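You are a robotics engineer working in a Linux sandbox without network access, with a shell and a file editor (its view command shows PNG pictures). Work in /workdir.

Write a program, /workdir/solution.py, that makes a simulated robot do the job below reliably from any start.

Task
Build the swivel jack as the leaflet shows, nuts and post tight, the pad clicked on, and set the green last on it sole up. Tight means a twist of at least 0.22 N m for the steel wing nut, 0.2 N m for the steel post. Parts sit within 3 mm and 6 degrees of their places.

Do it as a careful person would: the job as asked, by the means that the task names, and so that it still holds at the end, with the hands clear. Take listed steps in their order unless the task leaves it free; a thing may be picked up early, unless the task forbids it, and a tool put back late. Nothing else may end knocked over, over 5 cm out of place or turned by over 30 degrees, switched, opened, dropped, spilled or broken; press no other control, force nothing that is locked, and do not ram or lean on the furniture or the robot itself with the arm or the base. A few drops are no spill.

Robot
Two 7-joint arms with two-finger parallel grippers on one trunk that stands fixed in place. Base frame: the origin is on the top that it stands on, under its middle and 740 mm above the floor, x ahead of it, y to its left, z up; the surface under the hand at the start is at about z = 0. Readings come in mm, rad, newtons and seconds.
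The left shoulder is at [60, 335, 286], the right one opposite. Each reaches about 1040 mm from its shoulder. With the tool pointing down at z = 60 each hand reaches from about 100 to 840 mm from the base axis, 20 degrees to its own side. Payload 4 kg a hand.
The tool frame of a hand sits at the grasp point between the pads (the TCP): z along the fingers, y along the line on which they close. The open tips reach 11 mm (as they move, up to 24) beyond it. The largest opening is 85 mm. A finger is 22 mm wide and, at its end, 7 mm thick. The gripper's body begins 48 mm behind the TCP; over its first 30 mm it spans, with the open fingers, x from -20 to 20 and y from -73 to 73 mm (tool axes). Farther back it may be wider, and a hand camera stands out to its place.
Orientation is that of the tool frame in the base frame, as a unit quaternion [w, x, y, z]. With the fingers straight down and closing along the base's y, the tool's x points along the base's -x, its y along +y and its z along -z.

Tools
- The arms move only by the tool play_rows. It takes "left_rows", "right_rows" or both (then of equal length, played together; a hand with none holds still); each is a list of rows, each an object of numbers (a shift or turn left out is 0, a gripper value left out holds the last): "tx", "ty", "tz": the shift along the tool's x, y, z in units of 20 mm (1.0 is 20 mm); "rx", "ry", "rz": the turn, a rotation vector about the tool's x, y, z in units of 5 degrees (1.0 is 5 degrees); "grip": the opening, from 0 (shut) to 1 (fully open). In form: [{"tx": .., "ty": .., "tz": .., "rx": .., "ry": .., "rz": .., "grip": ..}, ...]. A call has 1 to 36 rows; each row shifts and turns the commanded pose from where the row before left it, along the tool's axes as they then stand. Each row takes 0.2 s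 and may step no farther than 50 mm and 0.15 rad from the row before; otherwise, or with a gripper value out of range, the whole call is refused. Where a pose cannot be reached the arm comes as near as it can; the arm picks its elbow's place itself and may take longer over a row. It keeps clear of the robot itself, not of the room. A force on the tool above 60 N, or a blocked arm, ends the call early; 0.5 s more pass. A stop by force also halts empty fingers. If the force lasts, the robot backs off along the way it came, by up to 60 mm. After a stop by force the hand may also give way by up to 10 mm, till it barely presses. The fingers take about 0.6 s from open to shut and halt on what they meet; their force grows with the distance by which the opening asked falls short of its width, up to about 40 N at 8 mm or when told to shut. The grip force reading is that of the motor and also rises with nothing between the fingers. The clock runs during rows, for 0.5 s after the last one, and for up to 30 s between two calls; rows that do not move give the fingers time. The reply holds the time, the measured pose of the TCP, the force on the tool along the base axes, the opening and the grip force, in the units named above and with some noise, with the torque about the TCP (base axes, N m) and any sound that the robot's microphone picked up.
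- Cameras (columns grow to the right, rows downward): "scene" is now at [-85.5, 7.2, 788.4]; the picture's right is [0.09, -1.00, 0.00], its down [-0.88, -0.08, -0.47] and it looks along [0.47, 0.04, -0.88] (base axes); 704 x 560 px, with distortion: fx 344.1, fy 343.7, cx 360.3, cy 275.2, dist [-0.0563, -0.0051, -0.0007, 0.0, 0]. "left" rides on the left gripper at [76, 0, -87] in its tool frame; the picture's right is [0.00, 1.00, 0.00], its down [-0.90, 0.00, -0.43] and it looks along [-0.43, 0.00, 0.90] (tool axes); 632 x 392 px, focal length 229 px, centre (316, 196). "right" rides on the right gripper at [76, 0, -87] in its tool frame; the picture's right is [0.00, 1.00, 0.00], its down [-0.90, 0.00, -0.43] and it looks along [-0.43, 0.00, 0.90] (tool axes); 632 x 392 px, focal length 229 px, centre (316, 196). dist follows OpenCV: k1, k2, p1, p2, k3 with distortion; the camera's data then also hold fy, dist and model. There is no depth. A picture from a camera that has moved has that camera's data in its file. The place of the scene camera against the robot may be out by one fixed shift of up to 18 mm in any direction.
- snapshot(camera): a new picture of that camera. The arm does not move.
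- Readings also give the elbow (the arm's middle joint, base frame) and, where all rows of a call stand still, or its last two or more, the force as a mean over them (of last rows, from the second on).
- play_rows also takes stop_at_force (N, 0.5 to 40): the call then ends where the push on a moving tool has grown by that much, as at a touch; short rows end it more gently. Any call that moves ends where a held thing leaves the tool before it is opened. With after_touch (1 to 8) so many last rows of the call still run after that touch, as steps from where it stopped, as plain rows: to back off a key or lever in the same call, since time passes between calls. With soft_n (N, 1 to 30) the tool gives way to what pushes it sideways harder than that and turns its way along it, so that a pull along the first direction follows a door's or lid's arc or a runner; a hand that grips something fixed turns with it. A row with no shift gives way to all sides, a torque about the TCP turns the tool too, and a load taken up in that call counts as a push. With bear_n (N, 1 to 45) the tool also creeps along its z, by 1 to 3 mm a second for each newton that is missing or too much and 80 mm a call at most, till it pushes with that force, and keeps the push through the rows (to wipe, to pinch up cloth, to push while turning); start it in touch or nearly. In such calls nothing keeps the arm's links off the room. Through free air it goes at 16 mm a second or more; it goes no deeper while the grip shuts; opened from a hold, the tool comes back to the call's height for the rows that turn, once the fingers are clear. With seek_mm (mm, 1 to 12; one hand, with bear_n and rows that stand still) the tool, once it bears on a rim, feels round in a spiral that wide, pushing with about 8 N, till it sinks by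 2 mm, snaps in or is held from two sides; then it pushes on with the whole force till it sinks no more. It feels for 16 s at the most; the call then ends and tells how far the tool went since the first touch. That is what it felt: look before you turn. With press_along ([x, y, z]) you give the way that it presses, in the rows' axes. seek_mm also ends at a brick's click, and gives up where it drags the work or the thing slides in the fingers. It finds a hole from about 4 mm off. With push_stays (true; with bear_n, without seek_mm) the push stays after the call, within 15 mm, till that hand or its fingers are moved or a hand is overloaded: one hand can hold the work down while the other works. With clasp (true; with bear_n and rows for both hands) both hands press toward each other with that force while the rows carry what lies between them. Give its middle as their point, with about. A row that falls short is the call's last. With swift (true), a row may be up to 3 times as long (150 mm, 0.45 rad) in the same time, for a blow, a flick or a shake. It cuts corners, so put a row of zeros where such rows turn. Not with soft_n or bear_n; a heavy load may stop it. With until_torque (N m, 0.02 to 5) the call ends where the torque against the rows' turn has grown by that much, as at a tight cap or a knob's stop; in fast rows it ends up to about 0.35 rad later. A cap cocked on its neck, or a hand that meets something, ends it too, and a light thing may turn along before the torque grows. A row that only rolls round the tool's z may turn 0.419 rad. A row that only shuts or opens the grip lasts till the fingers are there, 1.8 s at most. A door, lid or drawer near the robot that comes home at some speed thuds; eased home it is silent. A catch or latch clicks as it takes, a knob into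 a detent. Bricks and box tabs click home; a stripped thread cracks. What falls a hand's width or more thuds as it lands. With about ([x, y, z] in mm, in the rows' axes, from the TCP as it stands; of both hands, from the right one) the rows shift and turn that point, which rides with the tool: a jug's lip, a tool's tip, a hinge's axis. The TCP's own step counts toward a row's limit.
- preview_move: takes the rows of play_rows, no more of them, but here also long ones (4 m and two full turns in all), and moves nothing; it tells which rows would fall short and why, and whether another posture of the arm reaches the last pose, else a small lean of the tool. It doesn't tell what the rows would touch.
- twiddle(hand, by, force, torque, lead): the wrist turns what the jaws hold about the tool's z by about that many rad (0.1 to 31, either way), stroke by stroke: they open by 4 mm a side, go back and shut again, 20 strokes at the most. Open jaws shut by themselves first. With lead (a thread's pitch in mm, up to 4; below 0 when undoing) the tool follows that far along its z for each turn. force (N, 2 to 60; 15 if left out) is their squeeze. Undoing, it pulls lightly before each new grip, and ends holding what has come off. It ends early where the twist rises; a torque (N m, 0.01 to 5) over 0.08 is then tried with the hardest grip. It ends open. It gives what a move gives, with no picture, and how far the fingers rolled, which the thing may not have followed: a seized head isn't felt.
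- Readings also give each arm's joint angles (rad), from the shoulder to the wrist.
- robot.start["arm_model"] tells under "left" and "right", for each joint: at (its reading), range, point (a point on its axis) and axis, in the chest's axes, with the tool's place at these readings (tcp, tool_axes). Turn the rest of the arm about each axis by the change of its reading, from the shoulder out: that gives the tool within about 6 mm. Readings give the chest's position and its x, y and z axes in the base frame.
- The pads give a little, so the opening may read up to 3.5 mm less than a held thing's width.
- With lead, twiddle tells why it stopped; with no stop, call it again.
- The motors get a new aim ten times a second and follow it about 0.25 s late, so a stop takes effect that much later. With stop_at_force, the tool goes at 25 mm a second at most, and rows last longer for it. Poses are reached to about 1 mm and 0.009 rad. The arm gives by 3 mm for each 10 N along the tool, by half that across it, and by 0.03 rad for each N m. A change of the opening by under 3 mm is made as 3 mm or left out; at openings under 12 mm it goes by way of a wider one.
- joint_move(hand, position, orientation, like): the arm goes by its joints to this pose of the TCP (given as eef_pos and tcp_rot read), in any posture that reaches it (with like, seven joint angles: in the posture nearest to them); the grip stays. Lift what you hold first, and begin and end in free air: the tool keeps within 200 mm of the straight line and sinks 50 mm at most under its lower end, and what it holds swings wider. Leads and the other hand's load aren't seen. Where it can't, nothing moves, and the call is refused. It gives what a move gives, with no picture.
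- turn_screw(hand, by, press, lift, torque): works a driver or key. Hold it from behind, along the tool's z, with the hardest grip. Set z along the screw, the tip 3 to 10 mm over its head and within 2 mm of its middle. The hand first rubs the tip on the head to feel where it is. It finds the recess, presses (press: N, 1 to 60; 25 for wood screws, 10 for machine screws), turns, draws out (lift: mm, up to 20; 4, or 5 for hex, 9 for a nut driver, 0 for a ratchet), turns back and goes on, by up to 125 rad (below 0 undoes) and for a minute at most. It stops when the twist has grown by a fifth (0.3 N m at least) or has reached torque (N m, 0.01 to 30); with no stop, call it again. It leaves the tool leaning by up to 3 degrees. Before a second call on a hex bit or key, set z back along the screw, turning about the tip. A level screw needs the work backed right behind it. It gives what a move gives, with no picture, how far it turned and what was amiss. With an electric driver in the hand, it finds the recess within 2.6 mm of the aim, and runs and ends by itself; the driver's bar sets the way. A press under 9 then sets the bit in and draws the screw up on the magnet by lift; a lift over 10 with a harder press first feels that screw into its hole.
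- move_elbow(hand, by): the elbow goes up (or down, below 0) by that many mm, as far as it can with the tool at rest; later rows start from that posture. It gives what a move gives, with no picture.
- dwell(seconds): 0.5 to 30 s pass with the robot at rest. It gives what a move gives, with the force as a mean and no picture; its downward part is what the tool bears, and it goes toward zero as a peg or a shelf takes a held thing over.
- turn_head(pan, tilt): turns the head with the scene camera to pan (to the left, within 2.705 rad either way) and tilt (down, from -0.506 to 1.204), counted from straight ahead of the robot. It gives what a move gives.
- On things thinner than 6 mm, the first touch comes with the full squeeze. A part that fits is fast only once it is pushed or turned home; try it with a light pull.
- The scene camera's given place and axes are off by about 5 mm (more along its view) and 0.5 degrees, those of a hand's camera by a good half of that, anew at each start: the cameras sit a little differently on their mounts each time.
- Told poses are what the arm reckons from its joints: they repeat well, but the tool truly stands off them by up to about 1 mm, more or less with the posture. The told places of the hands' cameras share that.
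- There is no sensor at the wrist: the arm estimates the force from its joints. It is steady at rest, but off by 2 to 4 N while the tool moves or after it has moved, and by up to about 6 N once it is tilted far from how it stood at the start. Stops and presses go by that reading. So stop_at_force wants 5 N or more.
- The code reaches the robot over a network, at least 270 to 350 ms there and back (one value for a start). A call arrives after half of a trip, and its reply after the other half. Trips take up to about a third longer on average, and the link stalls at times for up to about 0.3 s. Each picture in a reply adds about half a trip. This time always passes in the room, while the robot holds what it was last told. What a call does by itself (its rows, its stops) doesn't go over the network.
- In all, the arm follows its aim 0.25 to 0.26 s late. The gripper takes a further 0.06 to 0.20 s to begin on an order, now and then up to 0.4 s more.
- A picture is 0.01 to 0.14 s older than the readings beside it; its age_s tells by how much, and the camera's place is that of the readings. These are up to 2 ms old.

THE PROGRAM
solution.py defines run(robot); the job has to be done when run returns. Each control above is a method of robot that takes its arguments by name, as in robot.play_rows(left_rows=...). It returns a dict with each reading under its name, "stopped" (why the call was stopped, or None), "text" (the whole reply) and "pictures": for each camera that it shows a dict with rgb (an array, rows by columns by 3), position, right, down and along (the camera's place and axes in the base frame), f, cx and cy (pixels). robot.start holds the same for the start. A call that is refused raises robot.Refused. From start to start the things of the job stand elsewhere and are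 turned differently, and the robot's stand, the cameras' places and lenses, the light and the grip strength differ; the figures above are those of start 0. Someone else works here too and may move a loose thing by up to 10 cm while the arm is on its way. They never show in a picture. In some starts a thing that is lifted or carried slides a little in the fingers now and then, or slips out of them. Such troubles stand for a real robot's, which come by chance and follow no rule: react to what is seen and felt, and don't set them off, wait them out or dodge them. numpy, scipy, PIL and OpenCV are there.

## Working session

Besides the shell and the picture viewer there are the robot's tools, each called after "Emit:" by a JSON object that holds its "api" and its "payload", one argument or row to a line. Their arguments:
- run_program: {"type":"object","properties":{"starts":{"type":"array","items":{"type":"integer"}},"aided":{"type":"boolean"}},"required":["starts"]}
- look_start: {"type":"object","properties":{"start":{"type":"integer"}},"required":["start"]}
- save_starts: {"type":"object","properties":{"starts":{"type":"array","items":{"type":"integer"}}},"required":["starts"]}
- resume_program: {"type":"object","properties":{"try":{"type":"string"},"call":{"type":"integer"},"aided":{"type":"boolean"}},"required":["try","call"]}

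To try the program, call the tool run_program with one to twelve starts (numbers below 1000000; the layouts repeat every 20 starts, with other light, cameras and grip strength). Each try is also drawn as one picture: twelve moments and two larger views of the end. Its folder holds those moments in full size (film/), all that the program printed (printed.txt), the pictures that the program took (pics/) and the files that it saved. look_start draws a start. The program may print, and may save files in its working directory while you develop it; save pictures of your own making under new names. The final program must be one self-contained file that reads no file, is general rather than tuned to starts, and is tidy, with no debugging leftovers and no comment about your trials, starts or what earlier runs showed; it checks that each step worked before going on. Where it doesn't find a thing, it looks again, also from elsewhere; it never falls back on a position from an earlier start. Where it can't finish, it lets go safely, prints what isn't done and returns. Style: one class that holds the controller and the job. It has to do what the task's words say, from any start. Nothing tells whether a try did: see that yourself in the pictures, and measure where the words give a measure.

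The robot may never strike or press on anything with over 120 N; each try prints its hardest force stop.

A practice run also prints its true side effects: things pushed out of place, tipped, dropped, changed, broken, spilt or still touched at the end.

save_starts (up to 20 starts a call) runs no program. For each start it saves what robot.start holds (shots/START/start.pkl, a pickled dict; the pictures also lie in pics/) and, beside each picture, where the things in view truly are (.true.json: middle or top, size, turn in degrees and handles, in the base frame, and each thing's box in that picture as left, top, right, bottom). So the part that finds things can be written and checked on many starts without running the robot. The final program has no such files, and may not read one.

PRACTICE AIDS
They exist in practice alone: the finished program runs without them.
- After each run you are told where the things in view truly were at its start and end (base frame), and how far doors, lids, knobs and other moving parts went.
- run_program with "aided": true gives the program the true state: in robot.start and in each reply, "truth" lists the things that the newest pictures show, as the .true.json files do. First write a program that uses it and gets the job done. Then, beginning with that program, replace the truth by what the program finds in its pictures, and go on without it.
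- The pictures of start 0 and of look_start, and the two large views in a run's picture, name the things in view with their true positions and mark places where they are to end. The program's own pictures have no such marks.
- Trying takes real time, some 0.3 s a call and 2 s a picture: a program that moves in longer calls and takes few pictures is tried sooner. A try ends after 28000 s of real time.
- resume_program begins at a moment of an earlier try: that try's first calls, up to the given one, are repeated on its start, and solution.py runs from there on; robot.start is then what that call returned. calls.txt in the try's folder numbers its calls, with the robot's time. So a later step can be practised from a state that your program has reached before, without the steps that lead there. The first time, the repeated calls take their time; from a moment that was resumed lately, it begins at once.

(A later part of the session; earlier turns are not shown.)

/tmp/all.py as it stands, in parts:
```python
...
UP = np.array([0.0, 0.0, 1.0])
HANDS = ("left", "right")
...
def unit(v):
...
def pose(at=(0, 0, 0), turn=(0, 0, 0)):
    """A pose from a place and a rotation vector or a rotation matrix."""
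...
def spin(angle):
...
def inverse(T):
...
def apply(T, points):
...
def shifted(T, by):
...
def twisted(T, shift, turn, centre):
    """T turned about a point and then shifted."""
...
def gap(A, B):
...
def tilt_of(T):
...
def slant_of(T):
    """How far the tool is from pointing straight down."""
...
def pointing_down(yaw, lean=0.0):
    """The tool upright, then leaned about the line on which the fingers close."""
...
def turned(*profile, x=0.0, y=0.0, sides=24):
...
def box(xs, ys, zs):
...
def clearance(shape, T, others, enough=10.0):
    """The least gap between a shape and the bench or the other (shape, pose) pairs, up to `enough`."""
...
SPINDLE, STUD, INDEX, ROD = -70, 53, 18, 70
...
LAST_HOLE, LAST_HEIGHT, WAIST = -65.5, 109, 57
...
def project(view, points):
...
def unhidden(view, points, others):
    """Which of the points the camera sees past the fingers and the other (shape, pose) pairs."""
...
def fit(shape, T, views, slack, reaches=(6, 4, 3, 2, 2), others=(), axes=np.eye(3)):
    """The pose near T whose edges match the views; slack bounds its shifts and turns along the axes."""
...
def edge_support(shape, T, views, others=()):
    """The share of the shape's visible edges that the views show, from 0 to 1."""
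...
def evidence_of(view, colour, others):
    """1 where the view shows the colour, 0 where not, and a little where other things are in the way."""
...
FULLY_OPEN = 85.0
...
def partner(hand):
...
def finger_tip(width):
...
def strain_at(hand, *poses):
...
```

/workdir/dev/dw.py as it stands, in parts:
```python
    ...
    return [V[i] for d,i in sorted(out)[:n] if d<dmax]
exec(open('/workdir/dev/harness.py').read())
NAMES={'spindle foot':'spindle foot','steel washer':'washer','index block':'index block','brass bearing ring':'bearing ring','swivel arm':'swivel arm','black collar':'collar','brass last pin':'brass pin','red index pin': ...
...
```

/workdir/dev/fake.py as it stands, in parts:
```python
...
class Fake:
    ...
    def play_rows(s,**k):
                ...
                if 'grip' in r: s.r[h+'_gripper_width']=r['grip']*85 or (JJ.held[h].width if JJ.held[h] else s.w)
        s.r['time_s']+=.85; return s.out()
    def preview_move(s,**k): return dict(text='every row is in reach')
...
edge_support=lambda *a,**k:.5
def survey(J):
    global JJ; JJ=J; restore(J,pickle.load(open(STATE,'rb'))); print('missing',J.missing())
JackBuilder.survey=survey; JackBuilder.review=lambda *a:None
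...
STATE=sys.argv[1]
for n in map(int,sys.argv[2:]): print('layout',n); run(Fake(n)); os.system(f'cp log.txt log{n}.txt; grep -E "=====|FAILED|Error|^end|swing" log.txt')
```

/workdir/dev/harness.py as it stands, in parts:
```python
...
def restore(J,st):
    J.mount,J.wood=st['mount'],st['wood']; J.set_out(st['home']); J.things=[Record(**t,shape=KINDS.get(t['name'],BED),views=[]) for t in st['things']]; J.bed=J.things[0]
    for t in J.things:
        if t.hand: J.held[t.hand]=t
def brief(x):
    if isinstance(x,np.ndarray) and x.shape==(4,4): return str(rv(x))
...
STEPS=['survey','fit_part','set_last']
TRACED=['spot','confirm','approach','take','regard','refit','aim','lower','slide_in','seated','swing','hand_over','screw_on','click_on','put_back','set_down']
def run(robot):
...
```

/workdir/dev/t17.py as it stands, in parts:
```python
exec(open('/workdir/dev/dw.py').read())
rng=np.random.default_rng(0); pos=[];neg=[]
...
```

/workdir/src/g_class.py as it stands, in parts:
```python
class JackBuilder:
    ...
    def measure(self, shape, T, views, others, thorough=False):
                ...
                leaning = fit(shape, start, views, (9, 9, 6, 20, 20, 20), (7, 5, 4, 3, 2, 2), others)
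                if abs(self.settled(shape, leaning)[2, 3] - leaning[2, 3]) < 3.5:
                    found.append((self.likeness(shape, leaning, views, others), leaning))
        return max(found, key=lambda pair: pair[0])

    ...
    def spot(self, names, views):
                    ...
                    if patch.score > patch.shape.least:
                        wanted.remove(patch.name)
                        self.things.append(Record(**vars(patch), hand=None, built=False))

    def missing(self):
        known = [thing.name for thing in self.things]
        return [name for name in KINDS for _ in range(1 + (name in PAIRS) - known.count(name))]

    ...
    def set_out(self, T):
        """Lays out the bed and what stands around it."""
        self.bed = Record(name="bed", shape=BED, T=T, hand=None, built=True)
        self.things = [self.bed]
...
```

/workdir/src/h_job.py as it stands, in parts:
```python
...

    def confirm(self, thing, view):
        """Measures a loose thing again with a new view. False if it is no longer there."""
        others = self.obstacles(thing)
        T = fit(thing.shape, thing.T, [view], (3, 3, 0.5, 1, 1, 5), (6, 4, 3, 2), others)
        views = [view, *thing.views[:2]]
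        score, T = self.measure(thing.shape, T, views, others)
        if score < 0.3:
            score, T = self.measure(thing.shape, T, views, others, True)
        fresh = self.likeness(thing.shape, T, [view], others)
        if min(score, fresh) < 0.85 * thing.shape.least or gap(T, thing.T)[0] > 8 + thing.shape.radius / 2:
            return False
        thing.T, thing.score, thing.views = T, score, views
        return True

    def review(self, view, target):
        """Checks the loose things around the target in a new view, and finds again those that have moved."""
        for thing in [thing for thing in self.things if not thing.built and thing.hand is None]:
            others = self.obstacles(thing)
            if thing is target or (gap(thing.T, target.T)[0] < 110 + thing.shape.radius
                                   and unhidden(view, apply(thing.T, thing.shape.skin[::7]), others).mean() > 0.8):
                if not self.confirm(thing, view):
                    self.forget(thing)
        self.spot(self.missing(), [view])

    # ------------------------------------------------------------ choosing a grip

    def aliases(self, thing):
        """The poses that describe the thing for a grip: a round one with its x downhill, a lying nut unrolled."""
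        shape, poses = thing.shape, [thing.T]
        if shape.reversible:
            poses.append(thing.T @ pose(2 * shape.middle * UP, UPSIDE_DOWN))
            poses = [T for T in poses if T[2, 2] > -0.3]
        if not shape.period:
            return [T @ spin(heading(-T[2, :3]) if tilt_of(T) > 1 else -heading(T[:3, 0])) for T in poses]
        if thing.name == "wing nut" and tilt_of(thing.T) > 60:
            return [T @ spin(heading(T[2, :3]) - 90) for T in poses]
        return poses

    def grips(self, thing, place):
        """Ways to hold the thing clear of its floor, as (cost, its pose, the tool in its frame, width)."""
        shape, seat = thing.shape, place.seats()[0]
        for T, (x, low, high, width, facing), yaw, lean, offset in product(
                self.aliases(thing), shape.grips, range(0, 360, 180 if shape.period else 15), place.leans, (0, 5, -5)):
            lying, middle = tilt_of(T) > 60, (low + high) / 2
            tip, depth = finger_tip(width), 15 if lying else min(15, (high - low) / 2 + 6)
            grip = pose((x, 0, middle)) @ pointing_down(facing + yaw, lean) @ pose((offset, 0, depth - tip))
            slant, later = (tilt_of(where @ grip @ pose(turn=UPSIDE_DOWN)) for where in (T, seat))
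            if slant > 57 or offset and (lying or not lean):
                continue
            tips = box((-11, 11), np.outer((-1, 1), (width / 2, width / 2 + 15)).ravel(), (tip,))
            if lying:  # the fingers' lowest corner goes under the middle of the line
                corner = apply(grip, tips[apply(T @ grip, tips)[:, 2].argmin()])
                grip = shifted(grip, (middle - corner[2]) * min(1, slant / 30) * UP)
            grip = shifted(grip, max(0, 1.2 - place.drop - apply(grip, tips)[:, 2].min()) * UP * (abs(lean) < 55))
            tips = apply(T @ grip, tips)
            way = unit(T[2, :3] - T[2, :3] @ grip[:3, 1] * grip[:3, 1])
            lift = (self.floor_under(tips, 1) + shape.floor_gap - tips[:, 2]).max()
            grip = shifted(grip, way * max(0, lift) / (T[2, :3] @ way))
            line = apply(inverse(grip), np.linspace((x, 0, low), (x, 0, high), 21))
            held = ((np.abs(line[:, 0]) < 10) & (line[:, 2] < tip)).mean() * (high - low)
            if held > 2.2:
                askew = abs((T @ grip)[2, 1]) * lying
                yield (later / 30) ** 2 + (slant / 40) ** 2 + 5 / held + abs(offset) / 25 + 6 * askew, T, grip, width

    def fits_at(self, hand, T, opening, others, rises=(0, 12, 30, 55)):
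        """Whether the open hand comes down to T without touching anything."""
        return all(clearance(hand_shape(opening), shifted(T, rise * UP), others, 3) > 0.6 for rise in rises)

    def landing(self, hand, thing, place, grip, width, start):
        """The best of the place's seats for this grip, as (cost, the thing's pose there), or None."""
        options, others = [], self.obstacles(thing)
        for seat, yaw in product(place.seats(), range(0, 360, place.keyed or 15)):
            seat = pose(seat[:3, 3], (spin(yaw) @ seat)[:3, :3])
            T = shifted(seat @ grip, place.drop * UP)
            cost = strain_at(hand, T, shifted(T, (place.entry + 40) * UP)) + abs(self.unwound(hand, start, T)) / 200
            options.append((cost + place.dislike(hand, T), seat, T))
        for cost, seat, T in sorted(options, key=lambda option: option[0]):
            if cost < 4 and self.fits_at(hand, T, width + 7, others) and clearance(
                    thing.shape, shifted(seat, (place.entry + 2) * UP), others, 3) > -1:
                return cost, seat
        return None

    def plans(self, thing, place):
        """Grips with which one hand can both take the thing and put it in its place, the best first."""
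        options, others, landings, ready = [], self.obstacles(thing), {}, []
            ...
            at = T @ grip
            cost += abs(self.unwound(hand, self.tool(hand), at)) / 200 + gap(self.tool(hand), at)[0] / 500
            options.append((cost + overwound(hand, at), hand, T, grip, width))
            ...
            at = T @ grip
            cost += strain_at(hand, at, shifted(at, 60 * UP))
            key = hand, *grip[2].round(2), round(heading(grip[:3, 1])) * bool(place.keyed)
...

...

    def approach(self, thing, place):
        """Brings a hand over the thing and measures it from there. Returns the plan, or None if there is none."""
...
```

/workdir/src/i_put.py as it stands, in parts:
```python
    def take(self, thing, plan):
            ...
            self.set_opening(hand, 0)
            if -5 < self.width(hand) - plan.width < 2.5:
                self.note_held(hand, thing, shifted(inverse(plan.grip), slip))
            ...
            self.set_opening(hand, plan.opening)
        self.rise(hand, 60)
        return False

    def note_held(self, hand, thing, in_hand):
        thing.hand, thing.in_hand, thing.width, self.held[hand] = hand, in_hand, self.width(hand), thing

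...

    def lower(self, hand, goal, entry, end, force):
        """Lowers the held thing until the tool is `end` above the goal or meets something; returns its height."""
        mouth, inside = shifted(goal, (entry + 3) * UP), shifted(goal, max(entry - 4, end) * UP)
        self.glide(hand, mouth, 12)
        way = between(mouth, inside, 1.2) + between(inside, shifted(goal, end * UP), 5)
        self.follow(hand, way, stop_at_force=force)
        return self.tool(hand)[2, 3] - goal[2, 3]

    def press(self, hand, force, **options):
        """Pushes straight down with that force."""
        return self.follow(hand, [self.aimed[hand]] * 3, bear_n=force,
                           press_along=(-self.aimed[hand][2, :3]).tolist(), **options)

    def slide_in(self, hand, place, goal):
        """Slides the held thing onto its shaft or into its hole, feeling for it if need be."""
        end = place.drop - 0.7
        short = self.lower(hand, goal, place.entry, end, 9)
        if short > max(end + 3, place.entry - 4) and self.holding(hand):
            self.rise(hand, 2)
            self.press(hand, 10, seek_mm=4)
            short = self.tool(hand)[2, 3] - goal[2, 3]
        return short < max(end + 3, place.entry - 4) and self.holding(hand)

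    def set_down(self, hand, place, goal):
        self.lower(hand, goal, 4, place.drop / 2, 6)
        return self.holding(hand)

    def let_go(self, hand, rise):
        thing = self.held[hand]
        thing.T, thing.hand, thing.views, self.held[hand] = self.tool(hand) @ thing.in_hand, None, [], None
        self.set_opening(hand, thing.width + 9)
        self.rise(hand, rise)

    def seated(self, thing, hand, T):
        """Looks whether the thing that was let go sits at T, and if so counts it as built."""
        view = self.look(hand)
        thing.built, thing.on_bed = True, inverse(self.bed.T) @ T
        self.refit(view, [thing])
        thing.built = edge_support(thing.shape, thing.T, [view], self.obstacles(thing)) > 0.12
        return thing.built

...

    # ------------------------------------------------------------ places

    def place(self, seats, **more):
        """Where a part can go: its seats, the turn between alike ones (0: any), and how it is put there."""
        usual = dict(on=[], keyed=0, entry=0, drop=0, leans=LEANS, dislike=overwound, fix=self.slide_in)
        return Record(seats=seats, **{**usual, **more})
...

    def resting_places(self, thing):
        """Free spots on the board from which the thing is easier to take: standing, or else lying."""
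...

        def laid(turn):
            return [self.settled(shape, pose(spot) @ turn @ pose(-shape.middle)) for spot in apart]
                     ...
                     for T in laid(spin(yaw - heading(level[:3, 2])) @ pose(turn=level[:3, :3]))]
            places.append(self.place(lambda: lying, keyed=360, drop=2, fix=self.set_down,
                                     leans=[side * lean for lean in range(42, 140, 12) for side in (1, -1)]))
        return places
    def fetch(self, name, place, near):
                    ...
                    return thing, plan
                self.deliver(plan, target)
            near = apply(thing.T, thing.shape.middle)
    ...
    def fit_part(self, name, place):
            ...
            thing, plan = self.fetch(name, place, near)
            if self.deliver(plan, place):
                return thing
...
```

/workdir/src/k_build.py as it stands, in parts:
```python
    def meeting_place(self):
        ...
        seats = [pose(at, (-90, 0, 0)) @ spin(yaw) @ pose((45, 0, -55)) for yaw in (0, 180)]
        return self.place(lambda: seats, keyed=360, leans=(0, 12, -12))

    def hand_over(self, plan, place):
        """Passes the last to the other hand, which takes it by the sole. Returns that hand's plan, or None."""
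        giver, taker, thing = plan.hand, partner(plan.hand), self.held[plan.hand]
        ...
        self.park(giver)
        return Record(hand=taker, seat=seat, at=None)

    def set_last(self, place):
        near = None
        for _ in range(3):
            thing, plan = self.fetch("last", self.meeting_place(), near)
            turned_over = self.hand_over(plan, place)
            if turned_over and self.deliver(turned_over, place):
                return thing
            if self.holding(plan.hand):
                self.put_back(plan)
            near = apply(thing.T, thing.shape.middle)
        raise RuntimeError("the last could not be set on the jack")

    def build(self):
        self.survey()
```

```bash
cd /workdir && cat > dev/ed.py <<'EOF'
def sub(f,a,b,n=1):
    f='/workdir/'+f; s=open(f).read(); assert s.count(a)>=1,(f,a); assert n!=1 or s.count(a)==1,(f,a,s.count(a)); open(f,'w').write(s.replace(a,b))
def span(f,a,b,new):
    f='/workdir/'+f; s=open(f).read(); i=s.index(a); j=s.index(b,i) if b else len(s); open(f,'w').write(s[:i]+new+s[j:])
A,K,C,D,E,G,H,I,B=('src/'+n+'.py' for n in 'a_geo b_kit c_vis d_find e_arm g_class h_job i_put k_build'.split())
EOF
python3 - <<'EOF'
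exec(open('/workdir/dev/ed.py').read())
sub(G,'''                if abs(self.settled(shape, leaning)[2, 3] - leaning[2, 3]) < 3.5:
                    found.append((self.likeness(shape, leaning, views, others), leaning))''',
'''                resting = self.settled(shape, leaning)
                if gap(resting, leaning)[0] < 3.5 and gap(self.levelled(shape, leaning), leaning)[1] > 4:
                    found.append((self.likeness(shape, leaning, views, others), resting))''')
sub(G,'''                        wanted.remove(patch.name)
''','''                        wanted.remove(patch.name)
                        self.things = [thing for thing in self.things if thing.name != patch.name or thing.score]
''')
sub(G,'known = [thing.name for thing in self.things]','known = [thing.name for thing in self.things if thing.score]')
sub(G,'T=T, hand=None, built=True)','T=T, score=1.0, hand=None, built=True)')

span(H,'    def confirm(','    # ------------------------------------------------------------ choosing','''    def confirm(self, thing, view):
        """Measures a loose thing again with a new view. False if it is no longer there."""
        shape, others, views = thing.shape, self.obstacles(thing), [view, *thing.views[:2]]
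        T = fit(shape, thing.T, [view], (3, 3, 0.5, 1, 1, 5), (6, 4, 3, 2), others)
        score, T = self.measure(shape, T, views, others)
        if score < 0.3:
            score, T = self.measure(shape, T, views, others, True)
        fresh = self.likeness(shape, T, [view], others)
        if fresh < 0.35 and shape.radius < 40:  # it may have rolled since the earlier views
            pixel = project(view, apply(T, shape.solids[0].corners.mean(0)))[0]
            for start in self.guesses(shape, view, evidence_of(view, shape.colour, others), pixel):
                rival, place = self.measure(shape, start, [view], others)
                if rival > max(1.35 * fresh, shape.least):
                    score, fresh, T, views = rival, rival / 1.35, place, [view]
        if fresh < 0.7 * shape.least and edge_support(shape, T, [view], others) < 0.27:
            return False
        thing.T, thing.score, thing.views = T, max(score, 0.01), views
        return True

    def review(self, view, target):
        """Checks the loose things around the target in a new view, and finds again those that have moved.

        A bystander that is neither confirmed nor found elsewhere stays an obstacle, with a score of 0.
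        """
        around = [thing for thing in self.things if not thing.built and thing.hand is None and thing is not target
                  and gap(thing.T, target.T)[0] < 110 + thing.shape.radius
                  and unhidden(view, apply(thing.T, thing.shape.skin[::7]), self.obstacles(thing)).mean() > 0.8]
        doubted = [thing for thing in (*around, target) if not self.confirm(thing, view)]
        for thing in doubted:
            self.forget(thing)
        self.spot(self.missing(), [view])
        for thing in doubted:
            if thing is not target and thing.name in self.missing():
                thing.score = 0.0
                self.things.append(thing)

''')
span(H,'    def grips(','    def fits_at','''    def grips(self, thing, place):
        """Ways to hold the thing clear of its floor and its seat, as (cost, its pose, the tool in its frame, width)."""
        shape, seat = thing.shape, place.seats()[0]
        under = apply(seat, shape.corners)[:, 2].min() + 2.0 - place.drop
        for T, hold in product(self.aliases(thing), shape.holds):
            line, later, tip = T @ hold.frame, seat @ hold.frame, finger_tip(hold.width)
            lying = tilt_of(line) > 60
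            tips = box((-11, 11), np.outer((-1, 1), (hold.width / 2, hold.width / 2 + 15)).ravel(), (tip,))
            for yaw, lean, offset in product(range(0, 360, hold.step), LEANS, (0, 5, -5)):
                grip = pointing_down(yaw, lean) @ pose((offset, 0, (15 if lying else hold.depth) - tip))
                slant, seat_slant = slant_of(line @ grip), slant_of(later @ grip)
                if slant > 57 or seat_slant > place.slant or offset and (lying or not lean):
                    continue
                if lying:  # the fingers' lowest corner goes under the middle of the line
                    corner = apply(grip, tips[apply(line @ grip, tips)[:, 2].argmin()])
                    grip = shifted(grip, -corner[2] * min(1, slant / 30) * UP)
                for where, floor in ((later, under), (line, None)):
                    points = apply(where @ grip, tips)
                    floor = self.floor_under(points, 1) + shape.floor_gap if floor is None else floor
                    way = unit(where[2, :3] - where[2, :3] @ grip[:3, 1] * grip[:3, 1])
                    grip = shifted(grip, way * max(0, *floor - points[:, 2]) / max(0.3, where[2, :3] @ way))
                along = apply(inverse(grip), np.outer(np.linspace(-0.5, 0.5, 21), hold.length * UP))
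                held = ((np.abs(along[:, 0]) < 10) & (along[:, 2] < tip)).mean() * hold.length
                if held > 2.2:
                    cost = (seat_slant / 30) ** 2 + (slant / 40) ** 2 + 5 / held + abs(offset) / 25
                    cost += 6 * abs((line @ grip)[2, 1]) * lying + 2 * (hold is not shape.holds[0])
                    yield cost, T, hold.frame @ grip, hold.width

    def shun(self, hand, T):
        self.shunned.append((hand, T))

    def wariness(self, hand, T):
        """A cost for poses near those at which this hand has failed before."""
        return 1.5 * sum(other == hand and (np.array(gap(T, failed)) < (25, 20)).all() for other, failed in self.shunned)

''')
span(H,'    def landing(','    def plans','''    def landing(self, hand, thing, place, grip, width, start):
        """The best of the place's seats for this grip, as (cost, the thing's pose there), or None."""
        options, others = [], self.obstacles(thing)
        for seat, yaw in product(place.seats(), range(0, 360, place.keyed or 15)):
            seat = pose(seat[:3, 3], (spin(yaw) @ seat)[:3, :3])
            T = shifted(seat @ grip, place.drop * UP)
            cost = strain_at(hand, T, shifted(T, (place.entry + 40) * UP), *rolled(T, place.sweep, 120))
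            cost += abs(winding(hand, T) - place.sweep / 2) / 30 if place.sweep else overwound(hand, T)
            options.append((cost + abs(unwound(hand, start, T)) / 200 + self.wariness(hand, T), seat, T))
        for cost, seat, T in sorted(options, key=lambda option: option[0]):
            if cost < 5 and self.fits_at(hand, T, width + 7, others) and clearance(
                    thing.shape, shifted(seat, (place.entry + 2) * UP), others, 3) > -1:
                return cost, seat
        return None

''')
sub(H,'abs(self.unwound(hand, self.tool(hand), at))','abs(unwound(hand, self.tool(hand), at))')
sub(H,'cost += strain_at(hand, at, shifted(at, 60 * UP))','cost += strain_at(hand, at, shifted(at, 60 * UP)) + self.wariness(hand, at)')
span(H,'    def approach(',None,'''    def rehearsed(self, plan, place):
        """Whether the arm, as it now stands, can go on to the grip and from there to the seat."""
        goal = plan.seat @ plan.grip
        over = shifted(goal, (place.entry + 40) * UP)
        return self.in_reach(plan.hand, [self.aimed[plan.hand], plan.at, *course(
            plan.hand, self.aimed[plan.hand], over, over[2, 3], pace=(90, 30)), goal, *rolled(goal, place.sweep, 60)])

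    def approach(self, thing, place):
        """Brings a hand over the thing and measures it from there. Returns the plan, or None if there is none."""
        from_above = False
        for _ in range(8):
            plan = next(self.plans(thing, place), None)
            if plan is None:
                return None
            hand, view = plan.hand, None
            self.make_way(hand)
            if slant_of(plan.at) > 25 and not from_above:
                yaw = yaw_between(pointing_down(0), upright(plan.at))
                view = self.look_at(hand, apply(thing.T, thing.shape.middle), [yaw, yaw + 40, yaw - 40], 190, (0, -15))
            elif self.travel(hand, self.hover(hand, plan.at, 65), [plan.at], FULLY_OPEN):
                view = self.look(hand)
            else:
                self.shun(hand, plan.at)
            from_above = True
            if view is not None:
                self.review(view, thing)
                if not self.knows(thing):
                    return None
                plan = next((plan for plan in islice(self.plans(thing, place), 6) if plan.hand == hand and (
                    gap(plan.at, self.tool(hand))[1] < 13 and np.hypot(*(plan.at - self.tool(hand))[:2, 3]) < 15)), None)
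                if plan and self.rehearsed(plan, place):
                    return plan
                if plan:
                    self.shun(hand, plan.seat @ plan.grip)
        return None

''')

sub(I,'if -5 < self.width(hand) - plan.width < 2.5:','if -5 < self.width(hand) - plan.width < 3:')
sub(I,'''        self.rise(hand, 60)
        return False

    def note_held''','''        self.shun(hand, plan.at)
        self.rise(hand, 60)
        return False

    def note_held''')
span(I,'    def lower(','    # ------------------------------------------------------------ places','''    def lower(self, hand, goal, entry, end, force):
        """Lowers the held thing until the tool is `end` above the goal or meets something; returns its height."""
        mouth, inside = shifted(goal, (entry + 3) * UP), shifted(goal, max(entry - 4, end) * UP)
        if not self.glide(hand, mouth, 12):
            way = between(self.aimed[hand], inside, 1.2) + between(inside, shifted(goal, end * UP), 5)
            self.follow(hand, way, stop_at_force=force)
        return self.height_over(hand, goal)

    def height_over(self, hand, goal):
        return self.tool(hand)[2, 3] - goal[2, 3]

    def press(self, hand, force, **options):
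        """Pushes straight down with that force."""
        return self.follow(hand, [self.aimed[hand]] * 3, bear_n=force,
                           press_along=(-self.aimed[hand][2, :3]).tolist(), **options)

    def slide_in(self, hand, place, goal):
        """Slides the held thing onto its shaft or into its hole, feeling for it if need be."""
        self.lower(hand, goal, place.entry, place.drop - 0.7, 9)
        for _ in range(2):
            if self.height_over(hand, goal) > place.drop + 3.5 and self.holding(hand):
                self.rise(hand, 2)
                self.press(hand, 14, seek_mm=4)
        return self.height_over(hand, goal) < place.drop + 3.5 and self.holding(hand)

    def set_down(self, hand, place, goal):
        self.lower(hand, goal, 4, place.drop / 2 - 0.5, 6)
        return self.holding(hand)

    def holds_fast(self, hand):
        """Whether the held thing withstands a light pull."""
        start = self.aimed[hand]
        self.glide(hand, shifted(start, 6 * UP), 1, stop_at_force=7)
        risen = self.height_over(hand, start)
        self.glide(hand, start, 2)
        return risen < 3 and self.holding(hand)

    def screw_on(self, hand, place, goal):
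        """Starts the held thing on its thread, runs it down in half turns and tightens it."""
        thing = self.held[hand]
        self.lower(hand, goal, place.entry, 0, 6)
        turning = rolled(self.aimed[hand] @ thing.in_hand, -place.sweep, 8)
        self.follow(hand, [T @ inverse(thing.in_hand) for T in turning], bear_n=5)
        if not self.holds_fast(hand):
            return False
        axis = (goal @ thing.in_hand)[:2, 3]
        for _ in range(30):
            centred = pose((*axis, self.tool(hand)[2, 3]), upright(self.aimed[hand])[:3, :3])
            self.follow(hand, [self.aimed[hand], centred, *rolled(centred, -180)], thing.width + 8)
            self.set_opening(hand, 0)
            if self.follow(hand, rolled(self.aimed[hand], 180), bear_n=3, until_torque=0.25):
                if self.height_over(hand, goal) < 3:
                    return self.tighten(hand)
        return False

    def tighten(self, hand):
        return True

    def click_home(self, thing):
        """Presses on the seated thing with the shut fingers, harder and harder until it is heard to snap."""
        hand = min(HANDS, key=lambda hand: gap(self.tool(hand), thing.T)[0])
        top = apply(thing.T, 2 * thing.shape.middle) + finger_tip(0) * UP
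        goal = pose(top, upright(self.aimed[hand])[:3, :3])
        if self.travel(hand, shifted(goal, 25 * UP), [goal]):
            self.set_opening(hand, 0)
            self.lower(hand, goal, 6, -4, 6)
            for force in (20, 32, 45):
                if not any("snap" in sound for sound in self.sounds[thing.taken:]):
                    self.press(hand, force)
            self.rise(hand, 50)
        if not any("snap" in sound for sound in self.sounds[thing.taken:]):
            raise RuntimeError(f"the {thing.name} did not click")

    def let_go(self, hand, rise):
        thing = self.held[hand]
        thing.T, thing.hand, thing.views, self.held[hand] = self.tool(hand) @ thing.in_hand, None, [], None
        self.set_opening(hand, thing.width + 9)
        self.rise(hand, rise)

    def seated(self, thing, hand, T):
        """Looks, if need be from another side, whether the thing sits at T, and if so counts it as built."""
        thing.on_bed = inverse(self.bed.T) @ T
        for again in (False, True):
            view = self.look_at(hand, T[:3, 3], distance=200 + thing.shape.radius) if again else self.look(hand)
            if view is not None:
                thing.built = True
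                self.refit(view, [thing])
                thing.built = edge_support(thing.shape, thing.T, [view], self.obstacles(thing)) > 0.16
                if thing.built:
                    return True
        return False

    def deliver(self, hand, seat, place):
        """Puts the held thing in the place. If that fails, it is put down on the board."""
        thing = self.held[hand]
        for _ in range(3):
            goal = self.aim(hand, place, seat)
            if goal is not None:
                seat = goal @ thing.in_hand
                if place.fix(hand, place, goal):
                    turn = spin(yaw_between(goal, self.tool(hand)))
                    self.let_go(hand, place.entry + 45)
                    return self.seated(thing, hand, pose(seat[:3, 3], (turn @ seat)[:3, :3])) if place.on else True
                self.rise(hand, place.entry + 15, 5)
            if not self.holding(hand):
                return False
            grip = inverse(thing.in_hand)
            self.shun(hand, seat @ grip)
            seat = (self.landing(hand, thing, place, grip, thing.width, self.tool(hand)) or (0, seat))[1]
        self.put_down(hand)
        return False

    def put_down(self, hand):
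        """Sets the held thing on a free spot of the board, about as it hangs in the hand."""
        thing = self.held[hand]
        T = self.levelled(thing.shape, self.tool(hand) @ thing.in_hand)
        for spot in self.free_spots(thing):
            goal = self.settled(thing.shape, shifted(T, spot - apply(T, thing.shape.middle))) @ inverse(thing.in_hand)
            if self.travel(hand, self.hover(hand, goal, 25), [goal]):
                break
        lowest = apply(self.tool(hand) @ thing.in_hand, thing.shape.corners)[:, 2].min()
        self.glide(hand, shifted(self.aimed[hand], -lowest * UP), 4, stop_at_force=7)
        self.let_go(hand, 60)

''')
sub(I,'thing.hand, thing.in_hand, thing.width, self.held[hand] = hand, in_hand, self.width(hand), thing',
 'thing.hand, thing.in_hand, thing.width, thing.taken = hand, in_hand, self.width(hand), len(self.sounds)\n        self.held[hand] = thing')
sub(I,'usual = dict(on=[], keyed=0, entry=0, drop=0, leans=LEANS, dislike=overwound, fix=self.slide_in)','usual = dict(on=[], keyed=0, entry=0, drop=0, slant=51, sweep=0, fix=self.slide_in)')
span(I,'    def resting_places(','        def laid(turn)','''    def free_spots(self, thing):
        """Three spots on the board with room around them for the thing and a hand."""
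        shape, others = thing.shape, self.obstacles(thing)[2:]
        spots = [apply(self.bed.T, (x, y, 0)) for x in range(-330, 331, 30) for y in range(-45, 166, 30)]
        spots = [spot for spot in spots if np.allclose(self.floor_under(spot + turned((shape.radius + 12, 0))), 12, atol=2)]
        spots.sort(key=lambda spot: np.linalg.norm(spot[:2] - (380, 0)) / 8
                   - min([shape.radius + 55] + [np.linalg.norm((apply(T, other.skin) - spot)[:, :2], axis=1).min()
                                                for other, T in others]))
        apart = []
        for spot in spots:
            if len(apart) < 3 and all(np.linalg.norm(spot - other) > 80 for other in apart):
                apart.append(spot)
        return apart

    def resting_places(self, thing):
        """Places on the board from which the thing is easier to take: standing, or else lying across the robot."""
        shape, apart = thing.shape, self.free_spots(thing)

''')
sub(I,'''places.append(self.place(lambda: lying, keyed=360, drop=2, fix=self.set_down,
                                     leans=[side * lean for lean in range(42, 140, 12) for side in (1, -1)]))''','places.append(self.place(lambda: lying, keyed=360, drop=2, fix=self.set_down))')
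sub(I,'self.deliver(plan, target)','self.deliver(plan.hand, plan.seat, target)')
sub(I,'if self.deliver(plan, place):','if self.deliver(plan.hand, plan.seat, place):')

sub(B,'return self.place(lambda: seats, keyed=360, leans=(0, 12, -12))','return self.place(lambda: seats, keyed=360, drop=50, slant=180)')
sub(B,'Returns that hand\'s plan, or None."""','Returns the seat for that grip, or None."""')
sub(B,'return Record(hand=taker, seat=seat, at=None)','return seat')
span(B,'    def set_last(',None,'''    def set_last(self, place):
        near = None
        for _ in range(3):
            thing, plan = self.fetch("last", self.meeting_place(), near)
            seat = self.hand_over(plan, place)
            if seat is not None and self.deliver(partner(plan.hand), seat, place):
                return thing
            if self.holding(plan.hand):
                self.put_down(plan.hand)
            near = apply(thing.T, thing.shape.middle)
        raise RuntimeError("the last could not be set on the jack")

    def build(self):
        """The leaflet's steps, in its order."""
        self.survey()
        bed, screwed = self.bed, dict(slant=1, sweep=240, fix=self.screw_on)
        self.fit_part("index block", self.place_on(bed, INDEX, 0, 10, 12, keyed=180))
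        foot = self.fit_part("spindle foot", self.place_on(bed, SPINDLE, 0, 10, 26, keyed=180))
        for y in (-STUD, STUD):
            self.fit_part("washer", self.place_on(bed, SPINDLE, y, 20, 16, drop=3))
        for y in (-STUD, STUD):
            self.fit_part("wing nut", self.place_on(bed, SPINDLE, y, 24, 12, **screwed))
        self.fit_part("bearing ring", self.place_on(foot, 0, 0, 28, 39))
        arm = self.fit_part("swivel arm", self.place_on(foot, 0, 0, 36, 31, keyed=360))
        self.fit_part("collar", self.place_on(foot, 0, 0, 50, 17))
        self.fit_part("index pin", self.place_on(arm, INDEX - SPINDLE, 0, 20, 30))
        post = self.fit_part("post", self.place_on(foot, 0, 0, 58, 9, **screwed))
        pin = self.fit_part("brass pin", self.place_on(post, 0, 0, 74, 12))
        for name, z in (("sleeve", 50), ("spacer", 108), ("spacer", 118), ("saddle", 128)):
            saddle = self.fit_part(name, self.place_on(arm, ROD - SPINDLE, 0, z, 138 - z))
        self.click_home(self.fit_part("pad", self.place_on(saddle, 0, 0, 144, 6)))
        self.set_last(self.place_on(pin, 0, 0, 86, 30, pose((-LAST_HOLE, 0, LAST_HEIGHT), (180, 0, 0)), keyed=360))
''')
sub('dev/harness.py',"'swing','hand_over','screw_on','click_on','put_back','set_down'","'untwist','hand_over','screw_on','click_home','put_down','set_down','holds_fast','tighten','shun'")
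EOF
grep -n "leans\|dislike\|self.unwound\|swing" src/*.py
```

```text
src/g_class.py:150:    def look_at(self, hand, point, yaws=None, distance=270.0, leans=(-20, 0, -35, 15)):
src/g_class.py:155:                                           enumerate(leans)):
```

```bash
cd /workdir && cat > dev/s_exp.py <<'EOF'
def script(J,P):
    n=layout(P); P.log('layout',n)
    if n==5:
      for h,side in (('left',1),('right',-1)):
        U=shifted(pointing_down(180+33*side),(420,480*side,330)); J.travel(h,U); S=twisted(U,0,spin(33*side)[:3,0]*50*side,U[:3,3]); J.glide(h,S)
        S2=twisted(S,0,UP*-100*side,S[:3,3]); J.glide(h,S2); J.glide(h,upright(S2)); J.untwist(h); J.travel(h,U)
    J.survey(); B=J.bed
    def step(f,*a,**k):
        try: return f(*a,**k)
        except RuntimeError as e: P.log('FAILED',e)
    def M(h,txt): J.call('dwell',seconds=.5); P.log('   TORQUE',txt,J.reading[h+'_moment'][2],J.reading['right_moment'][2])
    def tighten(h):
        t=J.held[h]; M(h,'stop'); J.set_opening(h,t.width+8); M(h,'open'); J.follow(h,rolled(J.aimed[h],-180)); J.set_opening(h,0)
        if t.name=='post' or n==2:
            J.call('twiddle',hand=h,by=1.2,force=30,torque=0.35,lead=1.25); M(h,'after twiddle'); return True
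        J.follow(h,rolled(J.aimed[h],60,2),until_torque=0.35); M(h,'stop2'); J.set_opening(h,t.width+8); M(h,'open')
        if n==6:
            J.set_opening(h,0)
            for i in range(8): J.follow(h,rolled(J.aimed[h],6,3)); M(h,'more')
            J.set_opening(h,t.width+8); M(h,'open')
        return True
    J.tighten=tighten
    scr=dict(slant=1,sweep=240,fix=J.screw_on)
    def foot(): return J.fit_part("spindle foot",J.place_on(B,SPINDLE,0,10,26,keyed=180))
    def block(): return step(J.fit_part,"index block",J.place_on(B,INDEX,0,10,12,keyed=180))
    def arm(F):
        step(J.fit_part,"bearing ring",J.place_on(F,0,0,28,39)); return J.fit_part("swivel arm",J.place_on(F,0,0,36,31,keyed=360))
    def last(F): step(J.set_last,J.place_on(F,0,0,86,30,pose((-LAST_HOLE,0,LAST_HEIGHT),(180,0,0)),keyed=360))
    if n in (0,1,2,6):
        F=foot(); y=53*(-1)**n; step(J.fit_part,"washer",J.place_on(B,SPINDLE,y,20,16,drop=3)); step(J.fit_part,"wing nut",J.place_on(B,SPINDLE,y,24,12,**scr))
    if n==8:
        block(); F=foot(); A=arm(F); step(J.fit_part,"collar",J.place_on(F,0,0,50,17)); step(J.fit_part,"index pin",J.place_on(A,88,0,20,30))
    if n in (3,5):
        J.holds_fast=lambda h:True
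        F=foot(); Q=J.fit_part("post",J.place_on(F,0,0,58,9,**scr)); Q=J.fit_part("brass pin",J.place_on(Q,0,0,74,12)); last(Q)
    if n==4:
        block(); F=foot(); A=arm(F)
        for name,z in (("sleeve",50),("spacer",108),("spacer",118),("saddle",128)): S=J.fit_part(name,J.place_on(A,140,0,z,138-z))
        J.click_home(J.fit_part("pad",J.place_on(S,0,0,144,6)))
EOF
python3 - <<'EOF'
exec(open('/workdir/dev/ed.py').read())
sub('dev/harness.py',"    for t in J.things:\n        if t.hand","    for t in J.things:\n        t.score=getattr(t,'score',1.0)\n        if t.hand")
sub('dev/fake.py',"def survey(J):\n    global JJ; JJ=J; restore(J,pickle.load(open(STATE,'rb')))","def survey(J):\n    global JJ; JJ=J; restore(J,pickle.load(open(STATE.replace('N',str(N)),'rb')))")
sub('dev/fake.py',"for n in map(int,sys.argv[2:]): print('layout',n); run(Fake(n));","JackBuilder.holds_fast=lambda *a:True\nfor n in map(int,sys.argv[2:]): N=n; print('layout',n); run(Fake(n));")
sub('dev/fake.py',"        s.r['time_s']+=.85; return s.out()","        s.r['time_s']+=.85; o=s.out(); o['heard']='snap'\n        if 'until_torque' in k: o['stopped']='torque'\n        return o")
sub('dev/fake.py','|^end|swing','|^end|untwist|shun|put_down')
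EOF
cat dev/t4.py; ls runs | tr '\n' ' '; python3 dev/mk.py dev/s_exp.py && time python3 dev/fake.py /tmp/state0.pkl 0 3 4 8
```

```text
exec(open('/workdir/dev/dw.py').read())
NAMES={'spindle foot':'spindle foot','steel washer':'washer','index block':'index block','brass bearing ring':'bearing ring','swivel arm':'swivel arm','black collar':'collar','brass last pin':'brass pin','red index pin':'index pin','long toe sleeve':'sleeve','yellow spacer':'spacer','toe saddle':'saddle','green last':'last','steel wing nut':'wing nut','steel post':'post','rubber toe pad':'pad'}
def offline(run,n):
    st=pickle.load(open(f'shots/{n}/start.pkl','rb')); J=JackBuilder(Record(start=st)); V=[]
    for h in HANDS:
        M=inverse(J.view_of(h,st['pictures'][h]).told)@J.tool(h); J.wood.pop(h); mine=[]
        for f in sorted(glob.glob(f'runs/{run}_start{n}/pics/*_{h}.png'))[1:]:
            c=cam.load(f[:-4]); T=pose(c['position'],Rotation.from_matrix(np.column_stack([c['right'],c['down'],c['along']])).as_matrix())@M
            J.tool=lambda hand,T=T:T; v=J.view_of(h,c); v.rgb=c['rgb']; v.name=f; mine.append(v); del J.tool
        r=calibrate(BED,truebed(n),mine); J.mount[h],B=r.mount,r.T; V+=mine
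    J.set_out(B); return J,V
def compare(J,n):
    out=[]
    for t in truth(n):
        if t['name'] not in NAMES: continue
        c=[(np.linalg.norm(apply(x.T,x.shape.middle)-t['centre']),x) for x in J.things if x.name==NAMES[t['name']]]
        if not c: out.append(f"{t['name']} MISSING {t['centre']}"); continue
        d,x=min(c,key=lambda a:a[0]); tl=tilt_of(x.T)
        if d>2.5 or abs(tl-t['tilt'])>5 or x.score<.3: out.append(f"{x.name} d{d:.1f} tilt {tl:.0f}/{t['tilt']} s{x.score:.2f}")
    return out
if __name__=='__main__':
    for n in range(20):
        st=pickle.load(open(f'shots/{n}/start.pkl','rb')); J=JackBuilder(Record(start=st)); v=J.view_of('scene',st['pictures']['scene']); T=J.find_bed(v)
        print(n,None if T is None else (rv(T)-rv(truebed(n)))[[0,1,5]].round(),end='; ')
    print()
    for n in map(int,sys.argv[1:]):
        J,V=offline('009',n); t=time.time(); J.spot(J.missing(),V); print(n,'%.1fs'%(time.time()-t),'missing',J.missing(),compare(J,n))
002_start1 003_start0 004_start0 005_start0 006_start0 007_start0 008_start0 009_start1 009_start11 009_start2 009_start3 009_start4 009_start5 009_start7 009_start8 010_start0 011_start0 012_start0 012_start1 012_start3 012_start4 012_start5 012_start8 ===== survey  done at call 0 t 0.0
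===== fit_part spindle foot done at call 17 t 25.699999999999974
===== fit_part washer done at call 32 t 43.75000000000005
===== fit_part wing nut done at call 76 t 112.15000000000057
end 76 cpu 2.050203977
===== survey  done at call 0 t 0.0
===== fit_part spindle foot done at call 17 t 24.899999999999977
    shun right [ 129.2  -88.1   25.9    0.  -180.     0. ] -> None 
    shun right [ 129.2  -88.1   25.9   46.6 -173.9    0. ] -> None 
===== fit_part post done at call 45 t 69.55000000000028
===== fit_part brass pin done at call 60 t 87.40000000000038
===== set_last . done at call 91 t 143.10000000000014
end 91 cpu 5.33364429
===== survey  done at call 0 t 0.0
===== fit_part index block done at call 17 t 27.699999999999967
===== fit_part spindle foot done at call 32 t 44.75000000000005
===== fit_part bearing ring done at call 48 t 70.85000000000029
===== fit_part swivel arm done at call 63 t 95.70000000000049
===== fit_part sleeve done at call 78 t 118.15000000000065
===== fit_part spacer done at call 93 t 136.60000000000045
===== fit_part spacer done at call 108 t 154.8499999999998
===== fit_part saddle done at call 123 t 172.2999999999992
===== fit_part pad done at call 140 t 193.5999999999984
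end 146 cpu 11.888697619
===== survey  done at call 0 t 0.0
===== fit_part index block done at call 17 t 27.699999999999967
===== fit_part spindle foot done at call 32 t 44.75000000000005
===== fit_part bearing ring done at call 48 t 70.85000000000029
===== fit_part swivel arm done at call 63 t 95.70000000000049
===== fit_part collar done at call 78 t 116.15000000000062
===== fit_part index pin done at call 95 t 139.4500000000003
end 95 cpu 15.450023529
layout 0
missing []
layout 3
missing []
layout 4
missing []
layout 8
missing []
real	0m15.576s
user	0m15.351s
sys	0m0.188s
```

```bash
cd /workdir && grep -B8 -m1 "shun" /tmp/fk/log3.txt | cut -c1-200; cat > dev/t18.py <<'EOF'
__name__='x'
exec(open('/workdir/dev/t4.py').read())
for n in map(int,sys.argv[1:]):
    J,V=offline('009',n); t=time.time(); J.spot(J.missing(),V); print(n,'%.1fs'%(time.time()-t),'missing',J.missing(),compare(J,n)); pickle.dump(state_of(J),open(f'/tmp/state_{n}.pkl','wb'))
EOF
nproc; for n in "1 2" "3 4" "5 7" "8 11"; do python3 dev/t18.py $n & done; wait
```

```text
    slide_in right . [251.4 132.9  44.6  -0.1 180.    0. ] -> True 
#15 t23 c0  right_rows=1 p[251.4, 132.8, 43.9] F[0.0, 0.0, 0.0] M[0.0, 0.0, 0.0] w61.0 g0.1 q[-0.8, 0.6, -1.5, 1.6, 0.7, 1.5, 2.4] 
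#16 t25 c0  right_rows=4 p[251.4, 132.8, 114.9] F[0.0, 0.0, 0.0] M[0.0, 0.0, 0.0] w61.0 g0.1 q[-0.8, 0.6, -1.5, 1.6, 0.7, 1.5, 2.4] 
#17 c0 pic3
    refit  -> None bed [0. 0. 0.] yaw0.00 sup0.50 spindle foot [-0.   0.1  0.7] yaw0.00 sup0.50
    seated <spindle foot [251.4 132.9  22.    0.   -0.   90.1] s0.43> right [251.4 132.9  22.    0.   -0.   90.1] -> True 
    fit_part spindle foot . -> <spindle foot [251.4 132.9  22.    0.   -0.   90.1] s0.43> 
===== fit_part spindle foot done at call 17 t 24.899999999999977
    shun right [ 129.2  -88.1   25.9    0.  -180.     0. ] -> None 
2
8 13.6s missing ['sleeve'] ['swivel arm d1.4 tilt 0/0 s0.22', 'brass pin d5.2 tilt 0/0 s0.21', 'long toe sleeve MISSING [420.0, -290.0, 41.0]', 'last d3.8 tilt 0/0 s0.08']
11 13.1s missing ['sleeve'] ['brass pin d0.2 tilt 0/0 s0.28', 'index pin d18.5 tilt 116/90 s0.25', 'long toe sleeve MISSING [402.0, -6.0, 41.0]', 'saddle d11.5 tilt 50/66 s0.20', 'last d1.7 tilt 0/0 s0.17', 'post d266.1 tilt 0/0 s0.51']
5 16.6s missing [] ['brass pin d6.3 tilt 0/0 s0.23', 'index pin d29.9 tilt 90/90 s0.14', 'saddle d1.6 tilt 32/32 s0.24', 'last d0.8 tilt 0/0 s0.27']
7 17.3s missing [] ['washer d2.6 tilt 14/0 s0.30', 'washer d1.4 tilt 7/0 s0.36', 'index block d10.7 tilt 0/17 s0.23', 'collar d1.4 tilt 0/0 s0.25', 'brass pin d1.4 tilt 0/0 s0.22', 'sleeve d1.9 tilt 0/0 s0.20', 'saddle d6.6 tilt 0/0 s0.17', 'last d0.7 tilt 0/0 s0.23', 'wing nut d1.7 tilt 90/90 s0.25']
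3 18.4s missing ['saddle'] ['washer d2.2 tilt 11/0 s0.24', 'washer d2.0 tilt 0/0 s0.28', 'index block d0.7 tilt 12/13 s0.26', 'sleeve d1.2 tilt 90/90 s0.17', 'toe saddle MISSING [502.0, -245.0, 23.0]', 'last d0.7 tilt 0/0 s0.13']
4 15.0s missing ['sleeve'] ['brass pin d0.8 tilt 0/0 s0.20', 'index pin d2.3 tilt 90/103 s0.26', 'long toe sleeve MISSING [530.0, -80.0, 10.0]', 'last d0.5 tilt 0/0 s0.21', 'wing nut d0.4 tilt 90/90 s0.29']
1 19.5s missing ['saddle', 'pad'] ['brass pin d0.7 tilt 0/0 s0.26', 'toe saddle MISSING [416.0, -83.0, 23.0]', 'last d0.7 tilt 0/0 s0.19']
2 14.9s missing ['brass pin', 'sleeve'] ['brass last pin MISSING [488.0, -77.0, 33.0]', 'long toe sleeve MISSING [481.0, -36.0, 41.0]', 'saddle d0.5 tilt 0/0 s0.24', 'last d0.6 tilt 0/0 s0.23', 'wing nut d0.9 tilt 90/90 s0.28']
```

```bash
cd /workdir && cat > dev/t19.py <<'EOF'
exec(open('/workdir/dev/dw.py').read())
st=pickle.load(open('shots/3/start.pkl','rb')); J=JackBuilder(Record(start=st)); restore(J,pickle.load(open('/tmp/state0.pkl','rb')))
J.aimed['right']=pose((251.4,132.8,114.9),(0,180,0)); J.tool=lambda h:J.aimed[h]; J.aimed['left']=parked('left')
at=pose((129.2,-88.1,25.9),(0,-180,0)); g=J.hover('right',at,65); print(rv(g),J.room('right',g,21),winding('right',g),winding('right',J.aimed['right']),strain_at('right',J.aimed['right']))
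for h,d in ((0,0),(200,0),(200,130)):
    print([(round(strain_at('right',T),1),round(J.room('right',T,21))) for T in course('right',J.aimed['right'],g,h,d)])
EOF
python3 dev/t19.py | sed 's/np.float64//g'
```

```text
[ 129.2  -88.1  210.9   -0.  -180.    -0. ] 4.470529999999997 105.65687831634057 112.25188506019208 0.0
[((0.0), 21), ((0.0), 21), ((0.0), 21), ((0.0), 21), ((0.0), 21), ((0.0), 7), ((0.0), 4), ((0.0), 4)]
[((0.0), 21), ((0.0), 21), ((0.0), 21), ((0.0), 21), ((0.0), 21), ((0.0), 21), ((0.0), 11), ((0.0), 2), ((0.0), 4)]
[((0.0), 21), ((0.0), 21), ((0.0), 21), ((0.0), 21), ((0.0), 21), ((0.0), 21), ((0.0), 21), ((0.0), 13), ((0.0), 2), ((0.0), 4)]
```

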